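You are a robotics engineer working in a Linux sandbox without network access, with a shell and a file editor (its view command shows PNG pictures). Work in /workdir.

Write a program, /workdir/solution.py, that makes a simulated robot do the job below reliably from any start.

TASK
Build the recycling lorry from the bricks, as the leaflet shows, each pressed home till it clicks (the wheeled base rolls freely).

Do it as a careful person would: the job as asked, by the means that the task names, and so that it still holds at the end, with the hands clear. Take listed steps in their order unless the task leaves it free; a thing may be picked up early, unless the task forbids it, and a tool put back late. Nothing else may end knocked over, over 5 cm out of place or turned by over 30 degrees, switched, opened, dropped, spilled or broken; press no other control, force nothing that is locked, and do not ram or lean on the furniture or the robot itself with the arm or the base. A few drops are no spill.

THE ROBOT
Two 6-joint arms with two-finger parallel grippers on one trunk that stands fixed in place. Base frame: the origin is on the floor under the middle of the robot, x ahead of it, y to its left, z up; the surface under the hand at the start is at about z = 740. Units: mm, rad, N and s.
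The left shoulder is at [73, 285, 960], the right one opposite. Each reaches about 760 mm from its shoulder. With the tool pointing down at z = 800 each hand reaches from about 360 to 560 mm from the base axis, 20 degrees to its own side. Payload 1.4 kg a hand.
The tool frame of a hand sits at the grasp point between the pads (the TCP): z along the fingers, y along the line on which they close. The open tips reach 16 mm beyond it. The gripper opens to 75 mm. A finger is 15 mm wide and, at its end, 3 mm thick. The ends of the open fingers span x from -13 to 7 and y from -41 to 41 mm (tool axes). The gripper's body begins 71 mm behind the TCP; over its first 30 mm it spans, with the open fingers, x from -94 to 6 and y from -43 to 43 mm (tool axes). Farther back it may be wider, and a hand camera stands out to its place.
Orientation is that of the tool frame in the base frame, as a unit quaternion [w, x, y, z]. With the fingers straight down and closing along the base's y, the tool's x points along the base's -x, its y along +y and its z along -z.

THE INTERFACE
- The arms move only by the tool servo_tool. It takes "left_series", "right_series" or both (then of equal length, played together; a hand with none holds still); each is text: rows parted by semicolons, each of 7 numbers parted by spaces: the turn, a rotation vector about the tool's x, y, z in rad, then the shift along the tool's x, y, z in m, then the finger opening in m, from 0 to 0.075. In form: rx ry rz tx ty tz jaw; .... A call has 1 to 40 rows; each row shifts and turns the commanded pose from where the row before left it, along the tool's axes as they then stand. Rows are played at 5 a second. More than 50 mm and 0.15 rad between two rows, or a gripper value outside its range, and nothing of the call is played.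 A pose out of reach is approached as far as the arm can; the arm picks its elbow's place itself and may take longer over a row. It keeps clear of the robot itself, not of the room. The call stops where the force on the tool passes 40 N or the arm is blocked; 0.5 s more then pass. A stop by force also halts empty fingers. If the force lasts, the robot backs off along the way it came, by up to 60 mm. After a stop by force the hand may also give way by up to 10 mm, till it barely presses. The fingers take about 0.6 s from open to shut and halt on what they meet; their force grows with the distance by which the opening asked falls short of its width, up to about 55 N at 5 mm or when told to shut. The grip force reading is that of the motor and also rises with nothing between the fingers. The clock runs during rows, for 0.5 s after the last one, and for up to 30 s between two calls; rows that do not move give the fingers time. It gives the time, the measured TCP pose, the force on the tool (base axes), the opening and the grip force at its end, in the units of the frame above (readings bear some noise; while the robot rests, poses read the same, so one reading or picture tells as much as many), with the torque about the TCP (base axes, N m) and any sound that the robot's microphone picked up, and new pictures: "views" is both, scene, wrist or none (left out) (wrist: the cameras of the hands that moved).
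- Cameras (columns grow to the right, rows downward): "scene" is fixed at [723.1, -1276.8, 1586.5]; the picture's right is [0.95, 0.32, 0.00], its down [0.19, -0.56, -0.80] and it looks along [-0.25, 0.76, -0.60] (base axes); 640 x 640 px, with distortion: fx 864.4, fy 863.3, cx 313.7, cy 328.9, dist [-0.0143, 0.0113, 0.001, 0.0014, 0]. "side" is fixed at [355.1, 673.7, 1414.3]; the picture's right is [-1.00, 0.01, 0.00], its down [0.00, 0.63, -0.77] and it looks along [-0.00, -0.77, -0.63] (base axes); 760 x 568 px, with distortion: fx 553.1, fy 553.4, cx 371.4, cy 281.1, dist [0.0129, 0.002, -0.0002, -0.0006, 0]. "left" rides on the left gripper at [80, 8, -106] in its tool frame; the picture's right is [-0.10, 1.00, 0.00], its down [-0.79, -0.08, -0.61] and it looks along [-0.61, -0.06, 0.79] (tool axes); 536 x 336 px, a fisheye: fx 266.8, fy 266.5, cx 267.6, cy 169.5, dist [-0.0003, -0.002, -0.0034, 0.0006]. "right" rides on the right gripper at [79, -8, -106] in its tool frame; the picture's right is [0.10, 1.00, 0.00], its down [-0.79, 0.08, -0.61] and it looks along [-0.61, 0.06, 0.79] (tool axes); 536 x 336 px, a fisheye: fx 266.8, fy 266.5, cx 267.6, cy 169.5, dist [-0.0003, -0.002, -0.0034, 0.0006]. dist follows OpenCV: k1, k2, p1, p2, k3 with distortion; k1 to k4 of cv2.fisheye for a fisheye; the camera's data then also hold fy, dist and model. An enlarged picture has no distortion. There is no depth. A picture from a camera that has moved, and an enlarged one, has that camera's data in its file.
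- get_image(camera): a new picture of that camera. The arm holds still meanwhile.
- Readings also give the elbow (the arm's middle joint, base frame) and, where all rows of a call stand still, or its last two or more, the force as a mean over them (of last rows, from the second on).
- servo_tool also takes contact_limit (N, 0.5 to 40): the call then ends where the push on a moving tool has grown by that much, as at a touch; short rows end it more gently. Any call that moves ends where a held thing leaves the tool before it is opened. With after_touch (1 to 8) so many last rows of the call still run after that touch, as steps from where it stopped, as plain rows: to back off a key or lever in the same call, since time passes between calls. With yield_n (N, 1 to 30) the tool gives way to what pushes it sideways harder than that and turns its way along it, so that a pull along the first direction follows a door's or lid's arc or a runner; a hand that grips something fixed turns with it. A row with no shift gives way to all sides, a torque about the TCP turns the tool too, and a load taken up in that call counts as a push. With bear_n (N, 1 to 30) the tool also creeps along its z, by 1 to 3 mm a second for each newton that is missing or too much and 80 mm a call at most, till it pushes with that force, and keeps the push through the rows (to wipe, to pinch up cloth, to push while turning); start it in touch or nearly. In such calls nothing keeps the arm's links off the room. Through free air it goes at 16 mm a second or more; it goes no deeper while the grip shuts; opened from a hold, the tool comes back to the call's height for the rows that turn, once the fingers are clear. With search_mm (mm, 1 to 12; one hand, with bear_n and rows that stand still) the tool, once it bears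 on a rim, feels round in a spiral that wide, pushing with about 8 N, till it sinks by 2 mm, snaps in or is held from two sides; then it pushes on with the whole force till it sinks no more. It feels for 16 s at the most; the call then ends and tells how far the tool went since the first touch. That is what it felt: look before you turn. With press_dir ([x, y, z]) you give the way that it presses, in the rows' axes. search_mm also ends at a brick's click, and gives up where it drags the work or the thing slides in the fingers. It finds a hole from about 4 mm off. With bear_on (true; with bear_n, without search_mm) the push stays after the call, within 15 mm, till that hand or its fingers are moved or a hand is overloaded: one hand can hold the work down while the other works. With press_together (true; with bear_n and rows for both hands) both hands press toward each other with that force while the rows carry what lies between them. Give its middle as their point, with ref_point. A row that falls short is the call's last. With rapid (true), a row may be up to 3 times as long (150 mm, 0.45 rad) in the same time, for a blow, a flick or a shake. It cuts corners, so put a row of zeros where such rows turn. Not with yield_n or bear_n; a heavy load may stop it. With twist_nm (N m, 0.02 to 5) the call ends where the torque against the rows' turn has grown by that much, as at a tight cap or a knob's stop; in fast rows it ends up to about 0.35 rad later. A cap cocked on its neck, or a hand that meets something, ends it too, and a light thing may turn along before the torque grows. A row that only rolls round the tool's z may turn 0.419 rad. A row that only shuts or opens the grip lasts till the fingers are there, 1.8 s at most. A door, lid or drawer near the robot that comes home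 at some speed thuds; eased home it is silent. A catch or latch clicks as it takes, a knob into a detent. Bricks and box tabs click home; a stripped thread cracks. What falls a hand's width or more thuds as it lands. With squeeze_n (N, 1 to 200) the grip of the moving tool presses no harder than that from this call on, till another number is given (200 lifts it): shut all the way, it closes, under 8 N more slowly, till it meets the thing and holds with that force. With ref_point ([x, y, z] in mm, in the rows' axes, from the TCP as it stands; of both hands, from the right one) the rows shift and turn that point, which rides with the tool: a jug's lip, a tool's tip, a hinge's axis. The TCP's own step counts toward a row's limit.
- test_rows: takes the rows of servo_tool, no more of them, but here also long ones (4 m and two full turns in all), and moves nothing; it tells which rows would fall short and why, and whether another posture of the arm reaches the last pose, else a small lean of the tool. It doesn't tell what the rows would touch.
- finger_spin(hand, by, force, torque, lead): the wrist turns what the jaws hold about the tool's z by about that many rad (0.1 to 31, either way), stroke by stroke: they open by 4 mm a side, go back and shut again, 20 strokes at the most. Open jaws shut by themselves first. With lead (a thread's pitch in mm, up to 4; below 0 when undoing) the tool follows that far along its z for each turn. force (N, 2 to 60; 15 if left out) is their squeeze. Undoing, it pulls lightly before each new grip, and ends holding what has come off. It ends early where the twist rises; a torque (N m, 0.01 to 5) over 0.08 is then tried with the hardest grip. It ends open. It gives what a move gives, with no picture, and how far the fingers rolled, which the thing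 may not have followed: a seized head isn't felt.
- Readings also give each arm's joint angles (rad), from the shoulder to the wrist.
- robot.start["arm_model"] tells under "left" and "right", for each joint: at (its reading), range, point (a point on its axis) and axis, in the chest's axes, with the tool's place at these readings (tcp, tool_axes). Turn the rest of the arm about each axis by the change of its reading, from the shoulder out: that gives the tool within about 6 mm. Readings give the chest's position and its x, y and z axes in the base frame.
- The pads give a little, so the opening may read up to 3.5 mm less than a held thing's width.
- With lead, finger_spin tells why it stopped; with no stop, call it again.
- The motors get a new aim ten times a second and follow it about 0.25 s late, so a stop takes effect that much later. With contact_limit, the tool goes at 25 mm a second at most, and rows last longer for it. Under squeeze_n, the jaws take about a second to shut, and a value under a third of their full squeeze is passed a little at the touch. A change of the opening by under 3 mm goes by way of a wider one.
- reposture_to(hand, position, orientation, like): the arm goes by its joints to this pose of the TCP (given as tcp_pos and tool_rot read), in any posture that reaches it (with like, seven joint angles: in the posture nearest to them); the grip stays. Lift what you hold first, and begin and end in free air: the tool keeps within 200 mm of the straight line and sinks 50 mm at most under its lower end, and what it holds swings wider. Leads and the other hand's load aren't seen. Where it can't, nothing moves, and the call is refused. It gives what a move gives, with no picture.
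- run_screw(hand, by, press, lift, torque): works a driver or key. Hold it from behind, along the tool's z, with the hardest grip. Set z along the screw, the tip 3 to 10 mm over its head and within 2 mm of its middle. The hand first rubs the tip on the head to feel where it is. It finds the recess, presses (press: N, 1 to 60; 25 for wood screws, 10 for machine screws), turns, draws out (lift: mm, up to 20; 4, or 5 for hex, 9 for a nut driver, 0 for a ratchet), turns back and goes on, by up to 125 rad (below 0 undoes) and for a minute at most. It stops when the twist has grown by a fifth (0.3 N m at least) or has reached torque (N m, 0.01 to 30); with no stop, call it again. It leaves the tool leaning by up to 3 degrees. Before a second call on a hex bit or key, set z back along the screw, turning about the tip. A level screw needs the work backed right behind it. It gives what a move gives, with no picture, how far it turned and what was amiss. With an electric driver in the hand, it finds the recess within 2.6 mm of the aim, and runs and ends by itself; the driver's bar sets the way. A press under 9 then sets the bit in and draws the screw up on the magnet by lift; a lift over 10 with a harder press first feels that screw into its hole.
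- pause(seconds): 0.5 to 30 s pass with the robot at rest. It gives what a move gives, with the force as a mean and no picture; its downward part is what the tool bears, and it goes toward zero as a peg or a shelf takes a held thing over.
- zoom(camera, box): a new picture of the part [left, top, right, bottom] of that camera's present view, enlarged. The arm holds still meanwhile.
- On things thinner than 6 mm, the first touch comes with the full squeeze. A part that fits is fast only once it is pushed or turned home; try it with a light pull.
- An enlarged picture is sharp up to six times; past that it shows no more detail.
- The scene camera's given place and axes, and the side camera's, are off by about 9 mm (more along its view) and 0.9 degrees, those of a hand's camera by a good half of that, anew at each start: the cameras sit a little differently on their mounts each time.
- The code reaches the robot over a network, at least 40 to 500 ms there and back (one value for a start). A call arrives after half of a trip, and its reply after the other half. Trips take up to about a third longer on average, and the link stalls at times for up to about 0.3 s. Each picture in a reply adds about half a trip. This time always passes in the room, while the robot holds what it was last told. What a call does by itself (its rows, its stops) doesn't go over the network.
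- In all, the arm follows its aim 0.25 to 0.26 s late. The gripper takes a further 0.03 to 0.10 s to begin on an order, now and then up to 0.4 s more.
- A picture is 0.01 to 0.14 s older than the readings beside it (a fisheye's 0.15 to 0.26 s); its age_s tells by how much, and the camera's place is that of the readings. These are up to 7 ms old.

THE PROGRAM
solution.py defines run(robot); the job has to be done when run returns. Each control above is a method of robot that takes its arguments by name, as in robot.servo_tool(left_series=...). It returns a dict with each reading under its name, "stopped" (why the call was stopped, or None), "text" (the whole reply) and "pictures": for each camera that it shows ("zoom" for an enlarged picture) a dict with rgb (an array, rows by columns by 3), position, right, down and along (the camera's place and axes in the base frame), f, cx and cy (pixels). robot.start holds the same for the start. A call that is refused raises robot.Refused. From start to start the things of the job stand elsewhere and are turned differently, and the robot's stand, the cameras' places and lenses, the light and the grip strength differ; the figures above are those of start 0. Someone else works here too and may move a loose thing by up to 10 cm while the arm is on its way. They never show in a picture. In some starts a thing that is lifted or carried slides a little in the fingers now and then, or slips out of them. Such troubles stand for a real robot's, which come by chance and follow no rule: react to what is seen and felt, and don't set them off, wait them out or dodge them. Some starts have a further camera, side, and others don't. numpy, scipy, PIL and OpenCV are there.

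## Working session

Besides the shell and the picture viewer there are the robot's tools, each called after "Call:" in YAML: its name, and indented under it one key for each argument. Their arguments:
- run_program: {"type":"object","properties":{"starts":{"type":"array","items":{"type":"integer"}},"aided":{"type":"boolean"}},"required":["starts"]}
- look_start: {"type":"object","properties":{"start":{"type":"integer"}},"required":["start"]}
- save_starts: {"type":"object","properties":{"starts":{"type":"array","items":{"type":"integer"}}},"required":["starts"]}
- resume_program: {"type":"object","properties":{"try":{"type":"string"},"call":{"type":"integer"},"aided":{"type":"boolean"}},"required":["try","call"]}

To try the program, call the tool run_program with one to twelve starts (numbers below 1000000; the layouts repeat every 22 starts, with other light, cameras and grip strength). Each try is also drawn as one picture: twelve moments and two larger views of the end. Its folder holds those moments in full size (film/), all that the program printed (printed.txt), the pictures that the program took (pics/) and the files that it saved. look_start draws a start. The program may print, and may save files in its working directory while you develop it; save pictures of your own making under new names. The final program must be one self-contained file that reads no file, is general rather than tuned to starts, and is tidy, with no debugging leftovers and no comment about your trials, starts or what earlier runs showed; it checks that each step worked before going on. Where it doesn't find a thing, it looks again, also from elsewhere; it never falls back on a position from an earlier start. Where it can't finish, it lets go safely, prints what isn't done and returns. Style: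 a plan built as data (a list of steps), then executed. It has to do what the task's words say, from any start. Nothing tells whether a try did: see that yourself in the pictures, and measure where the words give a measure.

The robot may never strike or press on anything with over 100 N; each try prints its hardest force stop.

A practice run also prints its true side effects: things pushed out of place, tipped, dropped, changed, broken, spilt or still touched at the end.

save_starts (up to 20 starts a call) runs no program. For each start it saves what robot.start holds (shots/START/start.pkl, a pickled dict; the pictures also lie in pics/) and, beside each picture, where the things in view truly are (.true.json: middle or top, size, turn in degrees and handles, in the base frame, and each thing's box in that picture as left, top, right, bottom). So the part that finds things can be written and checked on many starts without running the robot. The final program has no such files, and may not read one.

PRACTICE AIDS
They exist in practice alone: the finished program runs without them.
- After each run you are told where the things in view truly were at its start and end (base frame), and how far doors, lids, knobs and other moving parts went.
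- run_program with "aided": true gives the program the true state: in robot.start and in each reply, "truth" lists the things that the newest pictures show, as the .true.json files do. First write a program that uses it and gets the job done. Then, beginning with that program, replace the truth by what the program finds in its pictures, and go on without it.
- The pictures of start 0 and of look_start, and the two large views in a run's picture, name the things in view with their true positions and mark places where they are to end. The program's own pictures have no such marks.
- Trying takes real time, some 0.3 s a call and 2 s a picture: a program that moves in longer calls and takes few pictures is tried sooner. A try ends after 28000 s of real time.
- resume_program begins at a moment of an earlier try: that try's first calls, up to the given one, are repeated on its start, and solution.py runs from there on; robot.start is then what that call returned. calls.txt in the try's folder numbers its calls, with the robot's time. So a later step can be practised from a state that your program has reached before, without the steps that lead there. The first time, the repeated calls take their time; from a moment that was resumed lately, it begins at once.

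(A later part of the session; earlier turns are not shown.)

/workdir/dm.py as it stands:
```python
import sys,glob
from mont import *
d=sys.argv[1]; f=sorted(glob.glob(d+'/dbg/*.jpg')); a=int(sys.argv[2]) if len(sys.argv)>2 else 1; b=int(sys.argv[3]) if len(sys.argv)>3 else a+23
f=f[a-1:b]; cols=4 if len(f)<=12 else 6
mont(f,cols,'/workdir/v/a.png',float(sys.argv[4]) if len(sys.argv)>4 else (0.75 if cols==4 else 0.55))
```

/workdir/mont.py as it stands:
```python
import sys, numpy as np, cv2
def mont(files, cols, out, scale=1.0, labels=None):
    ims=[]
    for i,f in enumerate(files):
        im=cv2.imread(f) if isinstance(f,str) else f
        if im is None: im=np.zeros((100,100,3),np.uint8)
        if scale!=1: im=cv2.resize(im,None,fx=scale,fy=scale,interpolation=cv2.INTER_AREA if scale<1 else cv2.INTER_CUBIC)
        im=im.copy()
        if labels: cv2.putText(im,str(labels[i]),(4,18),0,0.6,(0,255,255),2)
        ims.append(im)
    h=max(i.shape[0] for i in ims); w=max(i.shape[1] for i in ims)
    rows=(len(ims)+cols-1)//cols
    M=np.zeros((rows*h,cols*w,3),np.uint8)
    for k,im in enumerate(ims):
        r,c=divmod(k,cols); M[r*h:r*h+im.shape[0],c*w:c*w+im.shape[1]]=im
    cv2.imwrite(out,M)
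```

Call:
run_program:
  starts: [0,21,4]

```text
start 0: the program ran to its end; ended at 460 s after 353 calls; force stops 0; side effects: none; picture: runs/020_start0/film.png
truly, at the start (base frame, mm): dark grey wheeled base middle [448.0, -276.0, 767.0], turned -108.0 degrees; blue two-by-three brick middle [333.0, 296.0, 752.0], turned 35.0 degrees; yellow two-by-three brick middle [294.0, -305.0, 761.0], turned -124.0 degrees; red two-by-three brick middle [349.0, -89.0, 761.0], turned 79.0 degrees; green two-by-three brick middle [356.0, 92.0, 761.0], turned -116.0 degrees; black two-by-three brick middle [289.0, 175.0, 761.0], turned 54.0 degrees; white two-by-three brick middle [508.0, -99.0, 761.0], turned 15.0 degrees; blue two-by-three brick middle [513.0, 25.0, 761.0], turned 54.0 degrees; yellow two-by-three brick middle [297.0, 21.0, 761.0], turned -91.0 degrees; red two-by-three brick middle [406.0, 23.0, 761.0], turned 96.0 degrees; green two-by-three brick middle [465.0, 102.0, 761.0], turned -166.0 degrees; orange two-by-three sloped brick middle [293.0, -656.0, 752.0], turned 120.0 degrees; light blue two-by-three brick middle [250.0, -151.0, 760.0], turned -80.0 degrees; grey two-by-three building tile middle [383.0, -663.0, 743.0], turned -58.0 degrees; grey two-by-three building tile middle [406.0, -485.0, 752.0], turned 87.0 degrees; grey two-by-three building tile middle [220.0, -564.0, 748.0], turned 108.0 degrees
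truly, at the end (base frame, mm): dark grey wheeled base middle [425.0, -297.0, 767.0], turned -84.0 degrees; blue two-by-three brick middle [333.0, 296.0, 752.0], turned 35.0 degrees; yellow two-by-three brick middle [423.0, -281.0, 793.0], turned 6.0 degrees; red two-by-three brick middle [420.0, -249.0, 793.0], turned -174.0 degrees; green two-by-three brick middle [416.0, -217.0, 793.0], turned -174.0 degrees; black two-by-three brick middle [289.0, 175.0, 761.0], turned 54.0 degrees; white two-by-three brick middle [414.0, -213.0, 816.0], turned -176.0 degrees; blue two-by-three brick middle [428.0, -328.0, 793.0], turned 6.0 degrees; yellow two-by-three brick middle [297.0, 21.0, 761.0], turned -91.0 degrees; red two-by-three brick middle [406.0, 23.0, 761.0], turned 96.0 degrees; green two-by-three brick middle [465.0, 102.0, 761.0], turned -166.0 degrees; orange two-by-three sloped brick middle [293.0, -656.0, 752.0], turned 120.0 degrees; light blue two-by-three brick middle [250.0, -151.0, 760.0], turned -80.0 degrees; grey two-by-three building tile middle [383.0, -663.0, 743.0], turned -58.0 degrees; grey two-by-three building tile middle [406.0, -485.0, 752.0], turned 87.0 degrees; grey two-by-three building tile middle [220.0, -564.0, 748.0], turned 108.0 degrees
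EXC Trouble('gave up on the white brick')

start 21: the program ran to its end; ended at 443 s after 363 calls; force stops 0; side effects: none; picture: runs/020_start21/film.png
truly, at the start (base frame, mm): dark grey wheeled base middle [487.0, -296.0, 767.0], turned -106.0 degrees; blue two-by-three brick middle [457.0, 79.0, 761.0], turned 21.0 degrees; yellow two-by-three brick middle [407.0, -528.0, 761.0], turned -109.0 degrees; red two-by-three brick middle [258.0, -505.0, 760.0], turned 46.0 degrees; green two-by-three brick middle [370.0, 184.0, 761.0], turned -94.0 degrees; black two-by-three brick middle [420.0, -137.0, 761.0], turned -165.0 degrees; white two-by-three brick middle [522.0, 3.0, 761.0], turned 29.0 degrees; blue two-by-three brick middle [298.0, -173.0, 761.0], turned -15.0 degrees; yellow two-by-three brick middle [317.0, 299.0, 752.0], turned 133.0 degrees; red two-by-three brick middle [201.0, -211.0, 752.0], turned -89.0 degrees; green two-by-three brick middle [491.0, 171.0, 761.0], turned -161.0 degrees; orange two-by-three sloped brick middle [236.0, -359.0, 760.0], turned -160.0 degrees; light blue two-by-three brick middle [224.0, 121.0, 758.0], turned -164.0 degrees; grey two-by-three building tile middle [276.0, -588.0, 752.0], turned 153.0 degrees; grey two-by-three building tile middle [340.0, -601.0, 751.0], turned -92.0 degrees; grey two-by-three building tile middle [485.0, -475.0, 752.0], turned -74.0 degrees
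truly, at the end (base frame, mm): dark grey wheeled base middle [459.0, -315.0, 767.0], turned -98.0 degrees; blue two-by-three brick middle [457.0, 79.0, 761.0], turned 21.0 degrees; yellow two-by-three brick middle [407.0, -528.0, 761.0], turned -109.0 degrees; red two-by-three brick middle [258.0, -505.0, 760.0], turned 46.0 degrees; green two-by-three brick middle [370.0, 184.0, 761.0], turned -94.0 degrees; black two-by-three brick middle [420.0, -137.0, 761.0], turned -165.0 degrees; white two-by-three brick middle [522.0, 3.0, 761.0], turned 29.0 degrees; blue two-by-three brick middle [298.0, -173.0, 761.0], turned -15.0 degrees; yellow two-by-three brick middle [317.0, 299.0, 752.0], turned 133.0 degrees; red two-by-three brick middle [201.0, -211.0, 752.0], turned -89.0 degrees; green two-by-three brick middle [356.0, 86.0, 761.0], turned 91.0 degrees; orange two-by-three sloped brick middle [236.0, -359.0, 760.0], turned -160.0 degrees; light blue two-by-three brick middle [224.0, 121.0, 758.0], turned -164.0 degrees; grey two-by-three building tile middle [276.0, -588.0, 752.0], turned 153.0 degrees; grey two-by-three building tile middle [340.0, -601.0, 751.0], turned -92.0 degrees; grey two-by-three building tile middle [485.0, -475.0, 752.0], turned -74.0 degrees
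EXC Trouble('gave up on the green brick')

start 4: the program ran to its end; ended at 431 s after 354 calls; force stops 0; side effects: none; picture: runs/020_start4/film.png
truly, at the start (base frame, mm): dark grey wheeled base middle [441.0, -200.0, 767.0], turned 94.0 degrees; blue two-by-three brick middle [249.0, -247.0, 760.0], turned -162.0 degrees; yellow two-by-three brick middle [428.0, -378.0, 761.0], turned 50.0 degrees; red two-by-three brick middle [288.0, -157.0, 761.0], turned 117.0 degrees; green two-by-three brick middle [498.0, 223.0, 761.0], turned -126.0 degrees; black two-by-three brick middle [493.0, 303.0, 752.0], turned -178.0 degrees; white two-by-three brick middle [284.0, 292.0, 752.0], turned 126.0 degrees; blue two-by-three brick middle [474.0, 23.0, 761.0], turned 118.0 degrees; yellow two-by-three brick middle [332.0, 121.0, 761.0], turned 32.0 degrees; red two-by-three brick middle [220.0, 86.0, 756.0], turned -90.0 degrees; green two-by-three brick middle [518.0, -41.0, 761.0], turned -173.0 degrees; orange two-by-three sloped brick middle [216.0, -64.0, 756.0], turned 77.0 degrees; light blue two-by-three brick middle [305.0, -1.0, 761.0], turned -161.0 degrees; grey two-by-three building tile middle [254.0, -465.0, 752.0], turned 44.0 degrees; grey two-by-three building tile middle [216.0, -574.0, 743.0], turned 39.0 degrees; grey two-by-three building tile middle [295.0, -591.0, 743.0], turned 28.0 degrees
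truly, at the end (base frame, mm): dark grey wheeled base middle [433.0, -218.0, 767.0], turned 101.0 degrees; blue two-by-three brick middle [250.0, -247.0, 760.0], turned -162.0 degrees; yellow two-by-three brick middle [428.0, -378.0, 761.0], turned 50.0 degrees; red two-by-three brick middle [429.0, -213.0, 801.0], turned -166.0 degrees; green two-by-three brick middle [498.0, 223.0, 761.0], turned -125.0 degrees; black two-by-three brick middle [493.0, 303.0, 752.0], turned -178.0 degrees; white two-by-three brick middle [284.0, 292.0, 752.0], turned 126.0 degrees; blue two-by-three brick middle [474.0, 23.0, 761.0], turned 118.0 degrees; yellow two-by-three brick middle [332.0, 121.0, 761.0], turned 32.0 degrees; red two-by-three brick middle [220.0, 86.0, 756.0], turned -90.0 degrees; green two-by-three brick middle [424.0, -171.0, 793.0], turned -169.0 degrees; orange two-by-three sloped brick middle [216.0, -64.0, 756.0], turned 77.0 degrees; light blue two-by-three brick middle [305.0, -1.0, 761.0], turned -161.0 degrees; grey two-by-three building tile middle [254.0, -465.0, 752.0], turned 44.0 degrees; grey two-by-three building tile middle [216.0, -574.0, 743.0], turned 39.0 degrees; grey two-by-three building tile middle [295.0, -591.0, 743.0], turned 28.0 degrees
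EXC Trouble('the red brick is nowhere to be seen')
```

```bash
cd /workdir; grep -v 'study\|robot: \[\]' runs/020_start0/log.txt | cut -c1-220 | head -150
```

```text
[0] sight left 3 [2.84 1.17 2.92]
[0] sight right 3 [-2.28  0.01  6.52]
[0] look from right [ 246.8 -239.4  974.8] yaw 165.1 up [-0.1  0.4]
[0]   lacking [('black', 'brick'), ('white', 'brick'), ('grey', 'tile'), ('blue', 'brick')] unseen 0.72 mat [ 392.49 -203.09   -0.01  131.27  392.02  749.  ]
[0] look from right [ 374.8 -359.6  977.8] yaw 164.6 up [ 0.5 -0.4]
[0]   lacking [('black', 'brick'), ('blue', 'brick')] unseen 0.52 mat [ 386.72 -206.24   -0.01  132.15  392.53  749.  ]
[0] look from right [325.7  56.5 980.1] yaw -134.7 up [12.2 12.8]
[0]   lacking [] unseen 0.29 mat [ 385.5 -200.5    0.   132.   394.   749. ]
[0] look from right [ 287.  -421.9  972.4] yaw 164.9 up [-0.2 -0.3]
[0]   lacking [] unseen 0.21 mat [ 383.5 -200.5    0.   130.   394.   749. ]
[0] look from right [243.7  -1.  980.8] yaw 165.0 up [0.2 0.4]
[0]   lacking [] unseen 0.16 mat [ 381.5 -198.5    0.   132.   392.   749. ]
[0] look from left [375.4 262.4 975.5] yaw -135.1 up [ 0.4 -0.1]
[0]   lacking [] unseen 0.09 mat [ 385.08 -202.3    -0.02  131.95  393.63  749.  ]
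[0] thing dark grey base 3 1579 [ 437.  -279.   749.1] yaw 71.1 up [-0.   0.1]
[0] thing purple brick 3 530 [400.9 -75.  749. ] yaw -1.0 up [0. 0.]
[0] thing light blue brick 3 525 [ 240.6 -150.5  749.1] yaw 9.2 up [-0.4  0. ]
[0] thing blue brick 3 520 [506.7  21.4 749. ] yaw 143.1 up [-0. -0.]
[0] thing red brick 3 516 [340.7 -89.9 749. ] yaw 168.1 up [0. 0.]
[0] thing yellow brick 3 512 [ 281.9 -305.4  749.1] yaw 145.3 up [0. 0.]
[0] thing blue brick 3 503 [330.6 295.6 740.2] yaw 123.1 up [-0.1 -0.1]
[0] thing red brick 3 500 [399.4  21.4 749. ] yaw 5.5 up [ 0. -0.]
[0] thing green brick 3 488 [350.4  91.1 749. ] yaw 153.0 up [ 0. -0.]
[0] thing white brick 3 439 [ 499.8 -102.8  749. ] yaw 103.7 up [-0.  0.]
[0] thing orange slope 3 418 [ 274.1 -653.2  748.3] yaw -61.3 up [ 0.1 -0.1]
[0] thing green brick 2 348 [459.6  99.2 749. ] yaw 102.5 up [0. 0.]
[0] thing yellow brick 2 347 [290.1  20.9 749. ] yaw -2.0 up [ 0. -0.]
[0] thing brown brick 2 310 [ 281.  -401.1  749.1] yaw 0.8 up [ 0. -0.]
[0] thing white plate 2 302 [211.7 -27.9 745.7] yaw 26.1 up [-10.9   0. ]
[0] thing black brick 2 294 [284.9 175.7 749. ] yaw 142.9 up [ 0. -0.]
[0] thing orange bar 2 244 [ 419.8 -565.8  749. ] yaw 19.8 up [0. 0.]
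[0] thing grey tile 2 151 [ 204.4 -563.8  746.6] yaw 18.1 up [-12.9   0.7]
[0] thing grey tile 2 151 [ 361.8 -661.5  748.9] yaw 31.3 up [-0.  0.]
[0] thing grey tile 2 146 [ 391.4 -488.3  749. ] yaw -4.1 up [ 0. -0.]
[0] thing grey tile 2 135 [ 214.7 -324.1  745.5] yaw 3.5 up [-18.    0.6]
[0] berth [ 429.5 -300.   749. ] yaw 90.0 up [0. 0.] base [ 437.  -279.   749.1] yaw 71.1 up [-0.   0.1]
[0]  shift with right 0.0 0.2 width 48.0 64.0 tool z [ 0.21  0.   -0.98]
[0]     trim [1.64 1.55 1.09] [-0.4  0.2  0.2]
[0]     trim [1.2  1.16 1.46] [-0.1  0.1 -0. ]
[1]   sight 0.77 [0.13 0.4  3.02] [-0.   0.4 -0. ]
[2]   sight 0.75 [ 1.31 -0.41 -0.01] [ 0.1 -0.1  0.1]
[2]   at grip [ 4.7  -0.71  7.19] force [0.4 0.5 1.8]
[3]   sight 0.75 [-0.6  -0.19  0.23] [-0.1 -0.   0. ]
[3]   at grip [-0.63  1.09  0.89] force [-0.8  0.2  1.1]
[4]   held 0.74 [-0.16  1.25  0.09] [0.2 0.1 0. ] opening 46.8
[4]   put 0.0 [ 429.5 -300.   749. ] yaw 90.0 up [0. 0.]
[5]   sight 0.75 [1.11 0.41 3.71] [ 0.2  0.6 -0.1]
[5] ===== green brick 48.0 32.0 [350.6  91.  748.9] yaw 153.1 up [ 0. -0.] cpu 37 wall 339
[5]  direct 0.0
[6]   sight 0.89 [1.13 1.19 0.9 ] [ 0.2 -0.2 -0.1]
[7]   sight 0.84 [-0.74 -0.71  0.89] [-0.   0.  -0.2]
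[7]   at grip [2.84 2.07 6.75] force [-1.8 -2.5  1.4]
[8]   sight 0.83 [ 0.5  -0.51  1.05] [-0.1 -0.1  0.1]
[8]   at grip [ 1.37 -2.95 -2.07] force [ 0.1 -0.2  1.2]
[9]   sight 0.85 [-0.07 -0.06 -0.13] [0.1 0.1 0. ]
[9]   at grip [1.21 1.82 1.41] force [1.1 1.1 0.5]
[10]   held 0.79 [-0.43 -2.21  0.47] [-0.6 -0.1 -0. ] opening 46.8
[11]     cmp 0.81 0.8 held [ 0.18 -0.14 -1.07] [-0.1 -0.9 -0.2] lorry [31.29 -1.16  0.5 ] [-0.  -0.5 -0.4]
[11]     trim [-2.06 -3.49 -5.57] [ 0.5 -0.2 -0.1]
[12]     cmp 0.79 0.82 held [ 0.07  0.25 -0.08] [0.4 0.1 0.1] lorry [-0.28  0.57 -0.02] [0.1 0.5 0. ]
[13]     cmp 0.82 0.8 held [-0.27 -0.11  0.26] [-0.3 -0.  -0. ] lorry [-0.51 -0.17  0.08] [-0.1  0.4  0.1]
[13]   peck 0  [0.4  0.67 4.56] [-0.  -0.3 -0.1] fixed [0.41 0.67] drift [0. 0. 0.] [0. 0. 0.] F [-3.8 -0.9  4.2]
[14]     cmp 0.82 0.8 held [ 0.06  0.02 -0.03] [-0. -0.  0.] lorry [ 1.01 -0.1   0.58] [-0.1  1.1  0.2]
[14]   peck 1  [-1.25  0.13  4.35] [ 0.3 -1.2 -0.2] fixed [-1.43  0.11] drift [0.16 0.27 0.  ] [-0.  -0.1 -0. ] F [-0.1  0.3  4.7]
[14]     robot: ['heard: click']
[15]     cmp 0.79 0.68 held [-0.16  0.04  0.14] [0.1 0.1 0.2] lorry [-0.45 -0.59  1.  ] [-0.1  1.   0.1]
[15]   peck 2 CLICK [-0.18 -0.03  0.34] [ 0.1 -0.3  0.2] fixed [-3.96 -0.37] drift [-0.41  0.31  0.  ] [ 0.1 -0.6 -0.1] F [1.7 0.7 1.3]
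[15] ===== red brick 16.0 32.0 [341.2 -90.  749. ] yaw 168.2 up [ 0. -0.] cpu 39 wall 446
[15]  direct 0.0
[16]   sight 0.87 [-2.06 -0.46  0.56] [ 0.1  0.4 -0.1]
[17]   sight 0.8 [-0.72  0.58 -0.21] [-0.4 -0.  -0. ]
[17]   at grip [3.59 2.78 5.4 ] force [-0.2  0.3  0.3]
[18]   sight 0.77 [-0.22  0.01  0.09] [-0.2  0.1  0.1]
[18]   at grip [-0.22 -0.77 -1.03] force [ 0.1 -0.3  1. ]
[19]   held 0.63 [0.2  0.85 0.47] [ 0.2  0.1 -0.1] opening 46.8
[20]     cmp 0.74 0.81 held [-0.6  -0.41 -3.41] [-0.6  1.3  0.2] lorry [-1.78  3.59 -1.28] [-0.2 -0.3  2.2]
[20]     trim [-0.88 -3.09 -4.76] [ 0.7 -0.1  0.2]
[21]     cmp 0.79 0.68 held [0.3  0.37 0.71] [ 0.4  0.6 -0.4] lorry [0.3  0.37 0.64] [ 0.2  0.3 -0.1]
[22]     cmp 0.75 0.72 held [-0.23  0.1  -0.13] [ 0.2  0.1 -0.1] lorry [-0.15 -0.1   0.48] [-0.1  0.2 -0.1]
[22]   peck 0  [-0.02 -0.16  0.61] [-0.2  0.1 -0.1] fixed [-3.43 -0.47] drift [-0.41  0.31  0.  ] [ 0.1 -0.6 -0.1] F [ 0.  -0.4  2.5]
[22] ===== yellow brick -16.0 32.0 [ 283.4 -305.8  749.1] yaw 145.4 up [0. 0.] cpu 40 wall 513
[22]  direct 0.4
[23]   sight 0.89 [-2.5   0.69  1.07] [ 0.2  0.2 -0.3]
[24]   sight 0.78 [ 0.38  0.02 -0.12] [-0.  -0.1  0.2]
[24]   at grip [ 3.64 -0.39  2.28] force [0.1 0.2 1.9]
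[25]   sight 0.73 [ 0.82 -0.34 -0.38] [-0.  -0.2  0.2]
[25]   at grip [-2.98  0.11 -2.01] force [-0.2  0.5  1.7]
[26]   sight 0.75 [-0.82 -0.05  0.48] [ 0.  -0.  -0.1]
[26]   at grip [ 0.14  1.51 -0.73] force [-0.5  0.6  1.2]
[27]   held 0.67 [ 0.08 -1.36 -0.  ] [ 0.2  0.3 -0.3] opening 46.8
[28]     cmp 0.79 0.67 held [0.3  0.13 0.5 ] [0.2 1.  0.2] lorry [ 1.54  3.98 -0.82] [-0.1 -0.1  2.3]
[28]     trim [-0.64 -1.1  -1.79] [0.3 0.  0.1]
[29]     cmp 0.82 0.75 held [ 0.14 -0.06  0.12] [-0.3 -0.1  0.1] lorry [-2.01  0.27  1.05] [ 0.1  0.2 -0.3]
[30]     cmp 0.84 0.71 held [-0.99 -0.12 -0.67] [-0.   0.5  0. ] lorry [ 2.68 -0.97  0.01] [-0.3 -0.   0. ]
[30]   peck 0  [ 0.8   0.12 -0.23] [ 0.3 -0.5  0.1] fixed [-3.52 -0.36] drift [-0.41  0.31  0.  ] [ 0.1 -0.6 -0.1] F [ 0.4 -0.6  3.4]
[30] ===== blue brick -48.0 32.0 [507.5  21.6 748.9] yaw 143.2 up [-0. -0.] cpu 41 wall 577
[30]  direct inf
[30]  shift with right 0.1 0.5 width 32.0 48.0 tool z [ 0.   -0.41 -0.91]
[31]   sight 0.88 [-0.07 -3.89  1.32] [-0.3  0.1 -0.1]
[32]   sight 0.81 [-0.09  1.1   0.09] [0.1 0.1 0. ]
[32]   at grip [2.73 0.91 5.18] force [-1.9 -2.   0.2]
[33]   sight 0.76 [-0.34  0.15  0.45] [ 0.1 -0.2  0.1]
[33]   at grip [-1.26 -0.25 -2.46] force [2.  0.3 0.3]
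[34]   sight 0.78 [-0.21 -1.2   0.55] [-0.3  0.  -0. ]
[34]   at grip [1.78 0.4  1.23] force [-7.2 -4.2  0.8]
[35]   held 0.72 [-1.19  0.57 -0.07] [-0.3  0.3 -0.3] opening 30.6
[35]   put 0.0 [ 483.5 -510.   749. ] yaw 30.0 up [0. 0.]
[35]  direct 0.0
[36]   sight 0.89 [-0.91  1.33  2.93] [-0.2 -0.2  1.4]
[37]   sight 0.86 [-0.43  0.99 -0.36] [0.1 0.3 0. ]
[37]   at grip [ 2.43 -2.64  6.98] force [ 2.8 -0.7  1.3]
[38]   sight 0.85 [ 0.49 -0.92  0.29] [-0.2 -0.2 -0. ]
[38]   at grip [-2.74  1.31 -1.29] force [-0.8  0.2  0.1]
[39]   sight 0.86 [0.43 0.51 0.31] [-0.   0.1 -0. ]
[39]   at grip [-0.43  0.16 -0.71] force [ 0.5 -0.5  0.4]
[40]   held 0.8 [-0.58  0.44  0.48] [-0.   0.2 -0.1] opening 46.8
[41]     cmp 0.75 0.51 held [ 0.63  0.05 -0.1 ] [-0.2 -1.3 -0. ] lorry [-0.27  4.36  0.71] [-1.   0.1 -0.1]
[41]     trim [-0.44  0.05 -2.42] [0.4 0.2 0.2]
[42]     cmp 0.76 0.7 held [-0.3  -0.04 -0.17] [ 0.1  0.9 -0. ] lorry [-0.69  0.15 -1.12] [1.  0.1 0.8]
[43]     cmp 0.77 0.7 held [-0.11  0.03  0.14] [ 0.1 -0.1  0.2] lorry [ 3.33 -0.43 -0.22] [-0.1 -0.  -0. ]
[43]   peck 0  [-1.64  0.72  3.52] [ 0.1 -0.3  0.2] fixed [-2.57  0.65] drift [-0.41  0.31  0.  ] [ 0.1 -0.6 -0.1] F [-2.1  0.3  4.3]
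[44]     cmp 0.76 0.49 held [ 0.03 -0.05 -0.03] [-0.2 -0.1 -0.2] lorry [-4.86  0.3  -1.34] [ 0.2 -0.1  0.2]
[44]   peck 1  [11.41 -0.36  5.04] [-0.6 -0.1 -0.3] fixed [11.82 -0.33] drift [-1.21  0.57  0.  ] [ 0.1 -0.7 -0.1] F [ 2.1 -0.2  6.2]
[45]     cmp 0.76 0.62 held [ 0.28  0.05 -0.03] [ 0.1 -0.3 -0. ] lorry [-2.54  0.17  0.37] [-0.1 -0.1 -0.4]
[45]   peck 2  [4.76 0.56 3.81] [ 0.6 -0.4  0.2] fixed [4.1 0.5] drift [-0.41  0.44  0.  ] [-0.1 -0.7 -0.2] F [ 0.5 -0.2  5.2]
[46]     cmp 0.77 0.6 held [-0.52  0.05  0.36] [0.1 0.3 0.2] lorry [ 2.54 -0.97 -0.07] [-0.3 -0.1  0.2]
[46]   peck 3  [-1.28  0.16  4.03] [-0.   0.3 -0.2] fixed [-1.73  0.13] drift [0.39 0.64 0.  ] [ 0.1 -0.9 -0.1] F [0.  0.2 5.5]
[47]     cmp 0.76 0.6 held [-0.03 -0.29  0.09] [-0.6 -0.1 -0.4] lorry [2.81 0.76 0.02] [-0.1 -0.1  0.1]
[47]   peck 4  [-0.68 -1.18  4.06] [-0.6  0.1 -0.6] fixed [-1.11 -1.21] drift [-0.3   0.69  0.  ] [ 0.1 -0.7 -0.2] F [ 1.9 -1.2  4.3]
[48]     cmp 0.74 0.59 held [ 0.84  0.28 -0.39] [ 0.5 -0.7  0.4] lorry [ 1.42 -0.19  0.18] [-0.1 -0.3  0. ]
[48]   peck 5  [ 0.83  0.18 -0.15] [ 0.6 -0.1  0.3] fixed [-3.44 -0.25] drift [-0.75  0.21  0.  ] [-0.1 -0.7 -0.4] F [-2.7  0.4  2.6]
[48] ===== white brick 80.0 32.0 [ 502. -102.  749.] yaw 103.9 up [-0. -0.] cpu 46 wall 779
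[48]  direct 0.0
[49]   sight 0.92 [1.53 0.45 1.16] [ 0.2 -0.4 -0.1]
[50]   sight 0.91 [-0.71 -0.28 -0.04] [-0.2  0.1 -0.1]
[50]   at grip [ 2.03 -0.03  3.25] force [-0.5  0.4  0.8]
[51]   sight 0.91 [ 0.98 -0.26  0.04] [-0.1  0.   0.1]
[51]   at grip [-0.73  0.66 -1.65] force [1.6 1.2 0.1]
[52]   held 0.87 [-0.22  0.55  0.56] [-0.1  0.1 -0.1] opening 46.8
[53]     cmp 0.72 0.57 held [-0.39 -0.01  0.07] [-0.1  0.8 -0. ] lorry [-16.82   0.09   0.59] [-0.5 -0.2 -2.2]
[53]     trim [-1.89  1.42 -9.7 ] [-0.1 -0.1 -0.1]
[54]     cmp 0.8 0.53 held [-0.05 -0.03  0.24] [-0.1 -0.4 -0.1] lorry [-0.3   2.56 -0.58] [0.5 0.3 0.1]
[55]     cmp 0.78 0.53 held [-0.03 -0.09  0.43] [-0.7 -0.   0.2] lorry [-3.06  0.44 -1.35] [ 0.1  0.  -0.1]
[55]   peck 0  [ 4.61 -3.13 23.32] [-0.4 -0.1  0.7] fixed [-10.58  -4.43] drift [0. 0. 0.] [0. 0. 0.] F [-2.3 -0.9 12.7]
[56]     cmp 0.79 0.52 held [ 0.05 -0.05 -0.05] [-0.1 -0.  -0.1] lorry [-3.02 -0.24 -1.56] [ 0.1 -0.   0.1]
[56]   peck 1  [ 4.29 -3.29 23.6 ] [-1.  -0.1 -0.2] fixed [-11.08  -4.52] drift [ 0.8 -0.8  0. ] [-0.2 -0.   0.3] F [-2.   0.2 13.6]
[57]     cmp 0.82 0.53 held [-0.01 -0.1   0.  ] [-0.3  0.  -0.2] lorry [-3.95  0.05 -1.85] [-0.1  0.  -0. ]
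[57]   peck 2  [ 4.46 -3.16 23.49] [-0.4 -0.1 -0. ] fixed [-10.75  -4.43] drift [ 1.6 -1.6  0. ] [-0.6 -0.1  0.2] F [ 0.2 -0.5 16.2]
[58]     cmp 0.81 0.37 held [-0.01  0.04  0.04] [ 0.1 -0.   0.1] lorry [ 5.09 -0.02 -1.68] [-0.4 -0.8  0.3]
[58]  TROUBLE Trouble('the lorry is not where it was')
```

```bash
cd /workdir; head -c 1500 runs/020_start0/calls.txt; echo; grep -n -i 'click\|heard' runs/020_start0/calls.txt runs/020_start4/calls.txt | head; ls runs/020_start0; ls runs/020_start0/pics | wc -l; du -sh runs; df -h /workdir | tail -1
```

```text
1 2.8 s servo_tool
2 5.5 s servo_tool
3 5.6 s zoom
4 7.3 s servo_tool
5 7.4 s zoom
6 9.0 s servo_tool
7 9.0 s zoom
8 11.7 s servo_tool
9 13.5 s servo_tool
10 13.5 s zoom
11 15.1 s servo_tool
12 15.2 s zoom
13 16.7 s servo_tool
14 16.8 s zoom
15 17.6 s test_rows
16 18.9 s servo_tool
17 18.9 s get_image
18 19.5 s zoom
19 20.0 s zoom
20 20.7 s zoom
21 20.8 s zoom
22 21.3 s zoom
23 21.5 s zoom
24 21.9 s zoom
25 22.1 s zoom
26 22.8 s zoom
27 22.9 s zoom
28 23.3 s zoom
29 23.5 s zoom
30 23.9 s zoom
31 24.3 s zoom
32 24.7 s zoom
33 25.2 s zoom
34 25.6 s zoom
35 25.9 s zoom
36 26.4 s test_rows
37 28.4 s servo_tool
38 28.4 s get_image
39 29.2 s zoom
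40 29.6 s zoom
41 29.8 s zoom
42 30.1 s zoom
43 30.4 s zoom
44 30.5 s zoom
45 30.9 s zoom
46 31.4 s zoom
47 31.8 s zoom
48 32.0 s zoom
49 32.4 s zoom
50 32.8 s zoom
51 33.2 s zoom
52 33.6 s zoom
53 34.1 s zoom
54 34.5 s zoom
55 35.0 s zoom
56 35.6 s test_rows
57 39.0 s servo_tool
58 39.0 s get_image
59 39.7 s zoom
60 40.2 s zoom
61 40.4 s zoom
62 40.6 s zoom
63 40.7 s zoom
64 40.9 s zoom
65 41.0 s zoom
66 41.4 s zoom
67 41.8 s zoom
68 42.0 s zoom
69 42.4 s zoom
70 42.9 s zoom
71 43.4 s test_rows
72 47.4 s servo_tool
73 47.4 s get_image
74 47.9 s zoom
75 48.5 s zoom
76 48.7 s zoom
77 48.9 s zoom
78 49.4 s zoom
79 49.9 s zoom
80 50.3 s zoom
81 50.8 s zoom
82 51.0 s zoom
83 51.4 s zoom
84 51.8 s zoom
85 52.2 s zoom
86 52.4 s zoom
87 52.8 s zoom
88 53.1 s zoom
89 53.8 s test_rows
90 57.5 s servo_tool
91 57.6 s get_image
92 58.2 s zoom
93 58.7 
calls.txt
dbg
film
film.png
log.txt
pics
printed.txt
solution.py
366
1.6G	runs
/dev/vda        252G  3.1G   79G   4% /
```

```bash
cd /workdir; grep -v 'study\|robot: \[\]\|thing \|lacking\|look from' runs/020_start21/log.txt | cut -c1-180 | head -70; echo; echo ------; grep -v 'study\|robot: \[\]\|thing \|lacking\|look from' runs/020_start4/log.txt | cut -c1-180 | head -70
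```

```text
[0] sight left 3 [ 2.66 -2.21 -6.41]
[0] sight right 3 [-0.55 -4.75  3.24]
[0] berth [ 456.5 -315.   749. ] yaw 82.0 up [0. 0.] base [ 485.3 -297.3  749. ] yaw 74.3 up [-0.  0.]
[0]  shift with right 0.0 0.2 width 48.0 64.0 tool z [ 0.21 -0.   -0.98]
[0]     trim [0.62 2.02 2.3 ] [-0.4  0.  -0.1]
[0]     trim [0.69 1.48 0.8 ] [-0.2  0.1  0. ]
[1]   sight 0.82 [0.86 2.42 1.14] [0.4 0.1 0. ]
[2]   sight 0.8 [ 1.   -1.24  0.46] [-0.1 -0.1  0. ]
[2]   at grip [ 2.37 -0.42  7.82] force [-2.2 -0.5  1.4]
[3]   sight 0.8 [-0.04 -0.28 -0.06] [ 0.  -0.1  0. ]
[3]   at grip [2.42 0.11 1.59] force [ 0.6 -1.1  0.7]
[4]   sight 0.78 [-0.54 -0.37  0.02] [-0.1  0.  -0.2]
[4]   at grip [-1.31 -0.27 -0.33] force [-0.9 -0.3  0.2]
[5]   held 0.78 [-0.06  1.54 -0.03] [0.2 0.  0.1] opening 46.7
[5]   put 0.0 [ 456.5 -315.   749. ] yaw 82.0 up [0. 0.]
[6]   sight 0.82 [-1.03  1.53  1.32] [ 0.3  0.1 -0.2]
[6] ===== green brick 48.0 32.0 [489.2 171.  749. ] yaw 108.8 up [-0. -0.] cpu 45 wall 405
[6]  direct inf
[6]  shift with left 0.0 0.2 width 48.0 64.0 tool z [-0.21 -0.   -0.98]
[6]     trim [-0.04 -0.15  0.98] [-0.1 -0.1  0.1]
[6]     trim [ 1.16 -0.98  1.13] [ 0.2  0.4 -0. ]
[7]   sight 0.74 [-2.33  1.04 -0.59] [-0.6  1.6  0.3]
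[8]   sight 0.67 [ 2.45 -0.21 -0.24] [ 0.1  0.4 -0. ]
[8]   at grip [ 2.53 -3.18  6.38] force [-1.8  0.1  0.4]
[9]   sight 0.68 [-0.09  0.31  0.87] [-0.2 -0.3 -0.1]
[9]   at grip [-0.77  2.48 -0.58] force [ 0.5 -0.3  1.2]
[10]   sight 0.66 [-0.32  0.03 -0.52] [0.1 0.1 0.1]
[10]   at grip [0.42 0.24 1.54] force [-0.9 -0.3  1.2]
[11]   held 0.67 [ 0.31 -0.32  0.3 ] [-0.2 -0.1  0.1] opening 46.7
[11]   put 0.0 [351.5  66.  749. ] yaw 180.0 up [0. 0.]
[11]  direct inf
[11]  shift with left 0.0 0.1 width 32.0 48.0 tool z [ 0.    0.21 -0.98]
[12]   sight 0.72 [ 1.2   4.03 -0.11] [ 2.3 -0.1 -1.9]
[13]   sight 0.61 [-0.47 -2.36 -0.25] [ 0.1 -0.   0. ]
[13]   at grip [ 2.09 -4.25  7.06] force [-0.3  0.3  1.4]
[14]   sight 0.67 [ 0.01 -0.05  0.  ] [-0. -0.  0.]
[14]   at grip [-0.93  2.53 -0.29] force [-1.1  0.5  0.8]
[15]   sight 0.63 [-0.18 -0.58 -0.02] [-0.  -0.   0.1]
[15]   at grip [0.47 0.53 1.15] force [-0.5 -0.3  0.1]
[16]   held 0.65 [-0.21 -0.03  0.01] [0.1 0.2 0.2] opening 30.8
[16]   put 0.0 [315.5  66.  749. ] yaw 150.0 up [0. 0.]
[16]  direct inf
[16]  shift with left 0.0 0.0 width 48.0 64.0 tool z [-0.21  0.   -0.98]
[17]   sight 0.78 [-1.14 -2.77 -0.07] [1.2 1.  0.5]
[18]   sight 0.74 [ 0.75 -0.24 -0.35] [-0.1 -0.1 -0.2]
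[18]   at grip [ 2.33 -1.79  6.06] force [-0.2 -0.3  1.5]
[19]   sight 0.71 [0.02 0.58 0.01] [-0.2  0.  -0. ]
[19]   at grip [-0.19  1.3   0.78] force [-1.3  1.2  0.9]
[20]   held 0.61 [ 0.73 -0.93  0.14] [-0.4 -0.3  0.3] opening 46.7
[20]   put 0.0 [351.5  66.  749. ] yaw -120.0 up [0. 0.]
[20]  direct inf
[20]  shift with left 0.0 0.1 width 48.0 64.0 tool z [-0.21  0.   -0.98]
[21]   sight 0.87 [ 0.43 -1.41 -0.37] [-0.5 -0.9 -0.5]
[22]   sight 0.81 [ 0.2   0.46 -0.29] [ 0.1  0.  -0. ]
[22]   at grip [ 3.5  -1.79  7.61] force [ 0.8 -0.6  1.1]
[23]   sight 0.81 [ 0.04 -0.17  0.22] [-0.1  0.   0.1]
[23]   at grip [-0.91  0.62  0.13] force [0.5 0.1 0.8]
[24]   held 0.77 [-0.05 -0.79 -0.08] [ 0.2 -0.3 -0.1] opening 46.7
[24]   put 0.0 [315.5  66.  749. ] yaw 150.0 up [0. 0.]
[24]  direct inf
[24]  shift with left 0.0 0.0 width 32.0 48.0 tool z [-0.   -0.21 -0.98]
[25]   sight 0.86 [-0.6  -1.98 -0.53] [ 0.9 -0.6  0.6]
[26]   sight 0.79 [-0.24  0.55 -0.11] [ 0.1  0.1 -0.2]
[26]   at grip [ 3.28 -2.43  5.36] force [-0.4  0.2  0.9]
[27]   sight 0.8 [0.27 0.53 0.29] [-0.1 -0.   0. ]
[27]   at grip [-1.96  2.06 -0.49] force [-0.2  0.   0.1]
[28]   sight 0.77 [ 0.   -0.98 -0.38] [ 0.1 -0.1  0.1]
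[28]   at grip [ 0.11 -1.04  1.19] force [-2.   1.7  0.8]
[29]   held 0.73 [-0.88 -0.19  0.26] [0.  0.1 0.5] opening 30.8
[29]   put 0.0 [351.5  84.  749. ] yaw 0.0 up [0. 0.]

------
[0] sight left 3 [-7.35 -0.76  3.37]
[0] sight right 3 [-3.05 -0.37 -1.66]
[0] berth [ 440.1 -198.5  749. ] yaw 94.6 up [0. 0.] base [ 440.1 -198.5  749. ] yaw 94.6 up [-0. -0.]
[0] ===== green brick 48.0 32.0 [516.2 -39.3 748.9] yaw 97.7 up [-0.  0.] cpu 36 wall 287
[0]  direct 0.8
[0]     trim [0.92 1.33 2.09] [-0.3  0.   0.2]
[0]     trim [ 0.36 -0.68  0.53] [-0.   0.1 -0. ]
[1]   sight 0.86 [-0.08 -0.78  1.38] [ 0.1 -0.1 -0.2]
[2]   sight 0.8 [ 1.59  0.53 -0.09] [ 0.1 -0.2  0.2]
[2]   at grip [ 4.    0.7  11.26] force [-2.2 -1.5  1.4]
[3]   sight 0.75 [-1.35  0.26 -0.21] [ 0.1 -0.1  0. ]
[3]   at grip [-2.56  0.88 -0.38] force [ 0.1 -0.1  0.2]
[4]   sight 0.74 [ 0.81 -0.29  0.5 ] [-0.1  0.4  0.1]
[4]   at grip [ 0.35 -0.87  2.15] force [1.2 2.1 1.8]
[5]   sight 0.74 [-0.96 -0.03 -0.33] [ 0.2 -0.5 -0.1]
[5]   at grip [-2.24 -0.09 -2.42] force [-0.4  0.5  0.8]
[6]   held 0.67 [-0.44  2.05  0.25] [-0.5 -0.  -0.3] opening 46.6
[7]     cmp 0.61 0.8 held [-0.05 -0.02 -0.2 ] [ 0.  1. -0.] lorry [-0.44 -1.69  0.68] [ 0.3  0.1 -0.1]
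[7]     trim [-2.73 -2.17 -5.57] [ 0.5 -0.2 -0.1]
[8]     cmp 0.67 0.76 held [0.05 0.28 0.11] [ 0.7 -0.9  0.7] lorry [0.65 0.25 0.25] [0.1 0.1 0.1]
[9]     cmp 0.67 0.82 held [-0.02 -0.21  0.21] [-0.5 -0.5 -0.5] lorry [ 1.14  0.31 -0.42] [0.  0.1 0. ]
[9]   peck 0  [-0.56  0.76  4.57] [-0.5 -1.  -0.3] fixed [-0.53  0.76] drift [0. 0. 0.] [0. 0. 0.] F [-0.7  0.5  3.8]
[10]     cmp 0.66 0.8 held [ 0.01 -0.12 -0.01] [-0.2 -0.  -0.2] lorry [ 2.9  -0.01 -0.61] [0.  0.1 0.1]
[10]   peck 1  [0.42 1.37 4.93] [ 0.1 -0.4  0.3] fixed [0.82 1.4 ] drift [-0.21  0.31  0.  ] [-0.2 -0.4 -0.1] F [-4.  -1.1  3.9]
[11]     cmp 0.67 0.81 held [ 0.02  0.05 -0.03] [0.1 0.  0.1] lorry [ 3.04 -0.12 -0.58] [-0.1  0.2 -0.1]
[11]   peck 2  [-0.18  0.38  5.01] [ 0.3 -0.3  0.5] fixed [0.3  0.44] drift [0.11 0.87 0.  ] [-0.1 -0.6  0. ] F [2.  1.  4.6]
[12]     cmp 0.69 0.83 held [0.12 0.03 0.09] [ 0.  -0.3  0.2] lorry [-0.86  0.36 -0.41] [ 0.   0.  -0.1]
[12]   peck 3  [-0.03 -0.14  1.06] [ 0.3  0.3 -0.2] fixed [-3.85 -0.49] drift [0.23 1.04 0.  ] [-0.  -0.7  0.2] F [-3.8 -1.8  2.7]
[12] ===== red brick 16.0 32.0 [ 286.  -157.2  749.1] yaw 27.5 up [ 0.1 -0. ] cpu 38 wall 433
[12]  direct 0.5
[13]   sight 0.87 [ 2.71 -0.63 -0.04] [-0.1  0.1 -0. ]
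[14]   sight 0.79 [ 0.46  0.62 -0.95] [ 0.2 -0.1  0.1]
[14]   at grip [1.92 0.2  3.32] force [ 0.7 -0.2  1.4]
[15]   sight 0.76 [-0.11 -0.1  -0.36] [-0.1  0.2  0. ]
[15]   at grip [-1.24  0.36 -2.08] force [ 0.1 -1.5  0.9]
[16]   sight 0.74 [-0.26  0.1   0.3 ] [ 0.1  0.  -0.1]
[16]   at grip [-0.11 -0.08 -0.76] force [ 0.6 -0.3 -0.6]
[17]   held 0.68 [-0.18 -0.06  0.11] [-0.1  0.1 -0.1] opening 46.6
[18]     cmp 0.69 0.81 held [ 0.33  0.17 -0.37] [-0.1 -0.7  0.3] lorry [13.37  4.09 -1.69] [0.1 0.1 2.1]
[18]     trim [ -3.77  -0.08 -12.04] [ 0.5 -0.5  0.1]
[19]     cmp 0.7 0.58 held [-0.34 -0.15  0.39] [-0.2  0.1 -0.3] lorry [ 3.12 -0.75  0.43] [-0.   0.1 -0.2]
[20]     cmp 0.71 0.8 held [ 0.02  0.02 -0.08] [0.2 0.1 0.2] lorry [ 0.46 -0.35 -0.77] [ 0.   0.3 -0.2]
[20]   peck 0  [ 9.47 -0.71 22.98] [-0.1 -2.8 -0.1] fixed [22.72  0.72] drift [0.23 1.04 0.  ] [-0.  -0.7  0.2] F [-3.8 -0.1 12.3]
[21]     cmp 0.71 0.8 held [ 0.17  0.08 -0.1 ] [-0.  -0.1  0. ] lorry [-0.32  0.04 -0.97] [-0.   0.2  0.1]
[21]   peck 1  [ 9.42 -0.82 23.  ] [-0.2 -2.1 -0.6] fixed [22.48  0.39] drift [1.03 0.79 0.  ] [-0.  -1.2  0.2] F [-0.8 -0.2 14.1]
[22]     cmp 0.7 0.79 held [-0.04 -0.05  0.1 ] [-0.  -0.1 -0. ] lorry [-3.63  0.13 -0.85] [ 0.   0.4 -0.2]
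[22]   peck 2  [ 9.51 -1.12 23.33] [-0.2 -1.4 -0.2] fixed [22.82  0.22] drift [1.83 0.49 0.  ] [-0.1 -1.6 -0.1] F [-2.2 -1.4 13.6]
[23]     cmp 0.71 0.79 held [ 0.14 -0.04 -0.05] [-0.2 -0.2 -0.2] lorry [-2.97  0.18 -0.9 ] [0.2 0.4 0.2]
[23]   peck 3  [ 9.63 -1.29 23.33] [-0.5 -1.3 -0.7] fixed [22.71 -0.04] drift [2.63 0.07 0.  ] [-0.2 -2.1 -0.1] F [-1.7  0.9 15.9]
[24]     cmp 0.74 0.8 held [-0.1  -0.    0.05] [-0.   0.1 -0. ] lorry [-5.84  0.04 -0.88] [ 0.1  0.3 -0.1]
[24]   peck 4  [ 9.75 -1.81 23.72] [-0.4  0.1  0.3] fixed [22.86 -0.18] drift [ 3.43 -0.42  0.  ] [-0.4 -2.5 -0.4] F [-2.3 -1.  12.9]
[25]     cmp 0.7 0.47 held [-0.03 -0.02  0.04] [-0.1 -0.  -0.1] lorry [-4.4   1.86 -5.26] [ 1.7 -1.5 -0.2]
[25]   peck 5  [ 8.17 -2.15 27.44] [-2.   1.7  0. ] fixed [23.18 -0.86] drift [ 4.23 -1.11  0.  ] [-0.6 -2.5 -0.3] F [-4.2 -1.4 13.3]
[26]     cmp 0.7 0.8 held [-0.09 -0.17  0.08] [-0.2  0.  -0.2] lorry [-5.94 -1.9  -1.3 ] [0.3 0.2 0.1]
[26]   peck 6  [ 9.14 -2.16 23.67] [-0.8 -0.4 -0.3] fixed [22.59 -0.3 ] drift [ 5.03 -1.91  0.  ] [-1.  -2.  -0.3] F [-4.1 -0.2 12.6]
[27]     cmp 0.71 0.47 held [ 0.13  0.24 -0.07] [ 0.3 -0.2  0.4] lorry [-4.99  1.63 -5.01] [ 1.5 -1.3 -0.2]
[27]   peck 7  [ 7.76 -2.81 27.24] [-1.3  1.6  1.1] fixed [22.76 -0.99] drift [ 5.83 -2.71  0.  ] [-1.3 -2.2 -0.4] F [-4.1 -0.9 12.6]
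[28]     cmp 0.72 0.36 held [-0.1  -0.02  0.11] [ 0.  0. -0.] lorry [ 4.77 -1.   -1.65] [1.  0.5 0.3]
[28]  TROUBLE Trouble('the lorry is not where it was')
[28]  direct 0.4
[29]   sight 0.03 [-10.26  13.1  -11.6 ] [ 0.1  0.3 -6.4]
[29]  TROUBLE Missing('the red brick is not where it was')
[29] Traceback (most recent call last):
  File "solution.py", line 1563, in persist
    if attempt():
       ~~~~~~~^^
  File "solution.py", line 1627, in attempt
    held = self.hands.take(thing, option)
  File "solution.py", line 1469, in take
    change = self.sight(arm, thing, 14)
```

```bash
cd /workdir; python3 dm.py runs/020_start0 10 33
```

```text
(no output)
```

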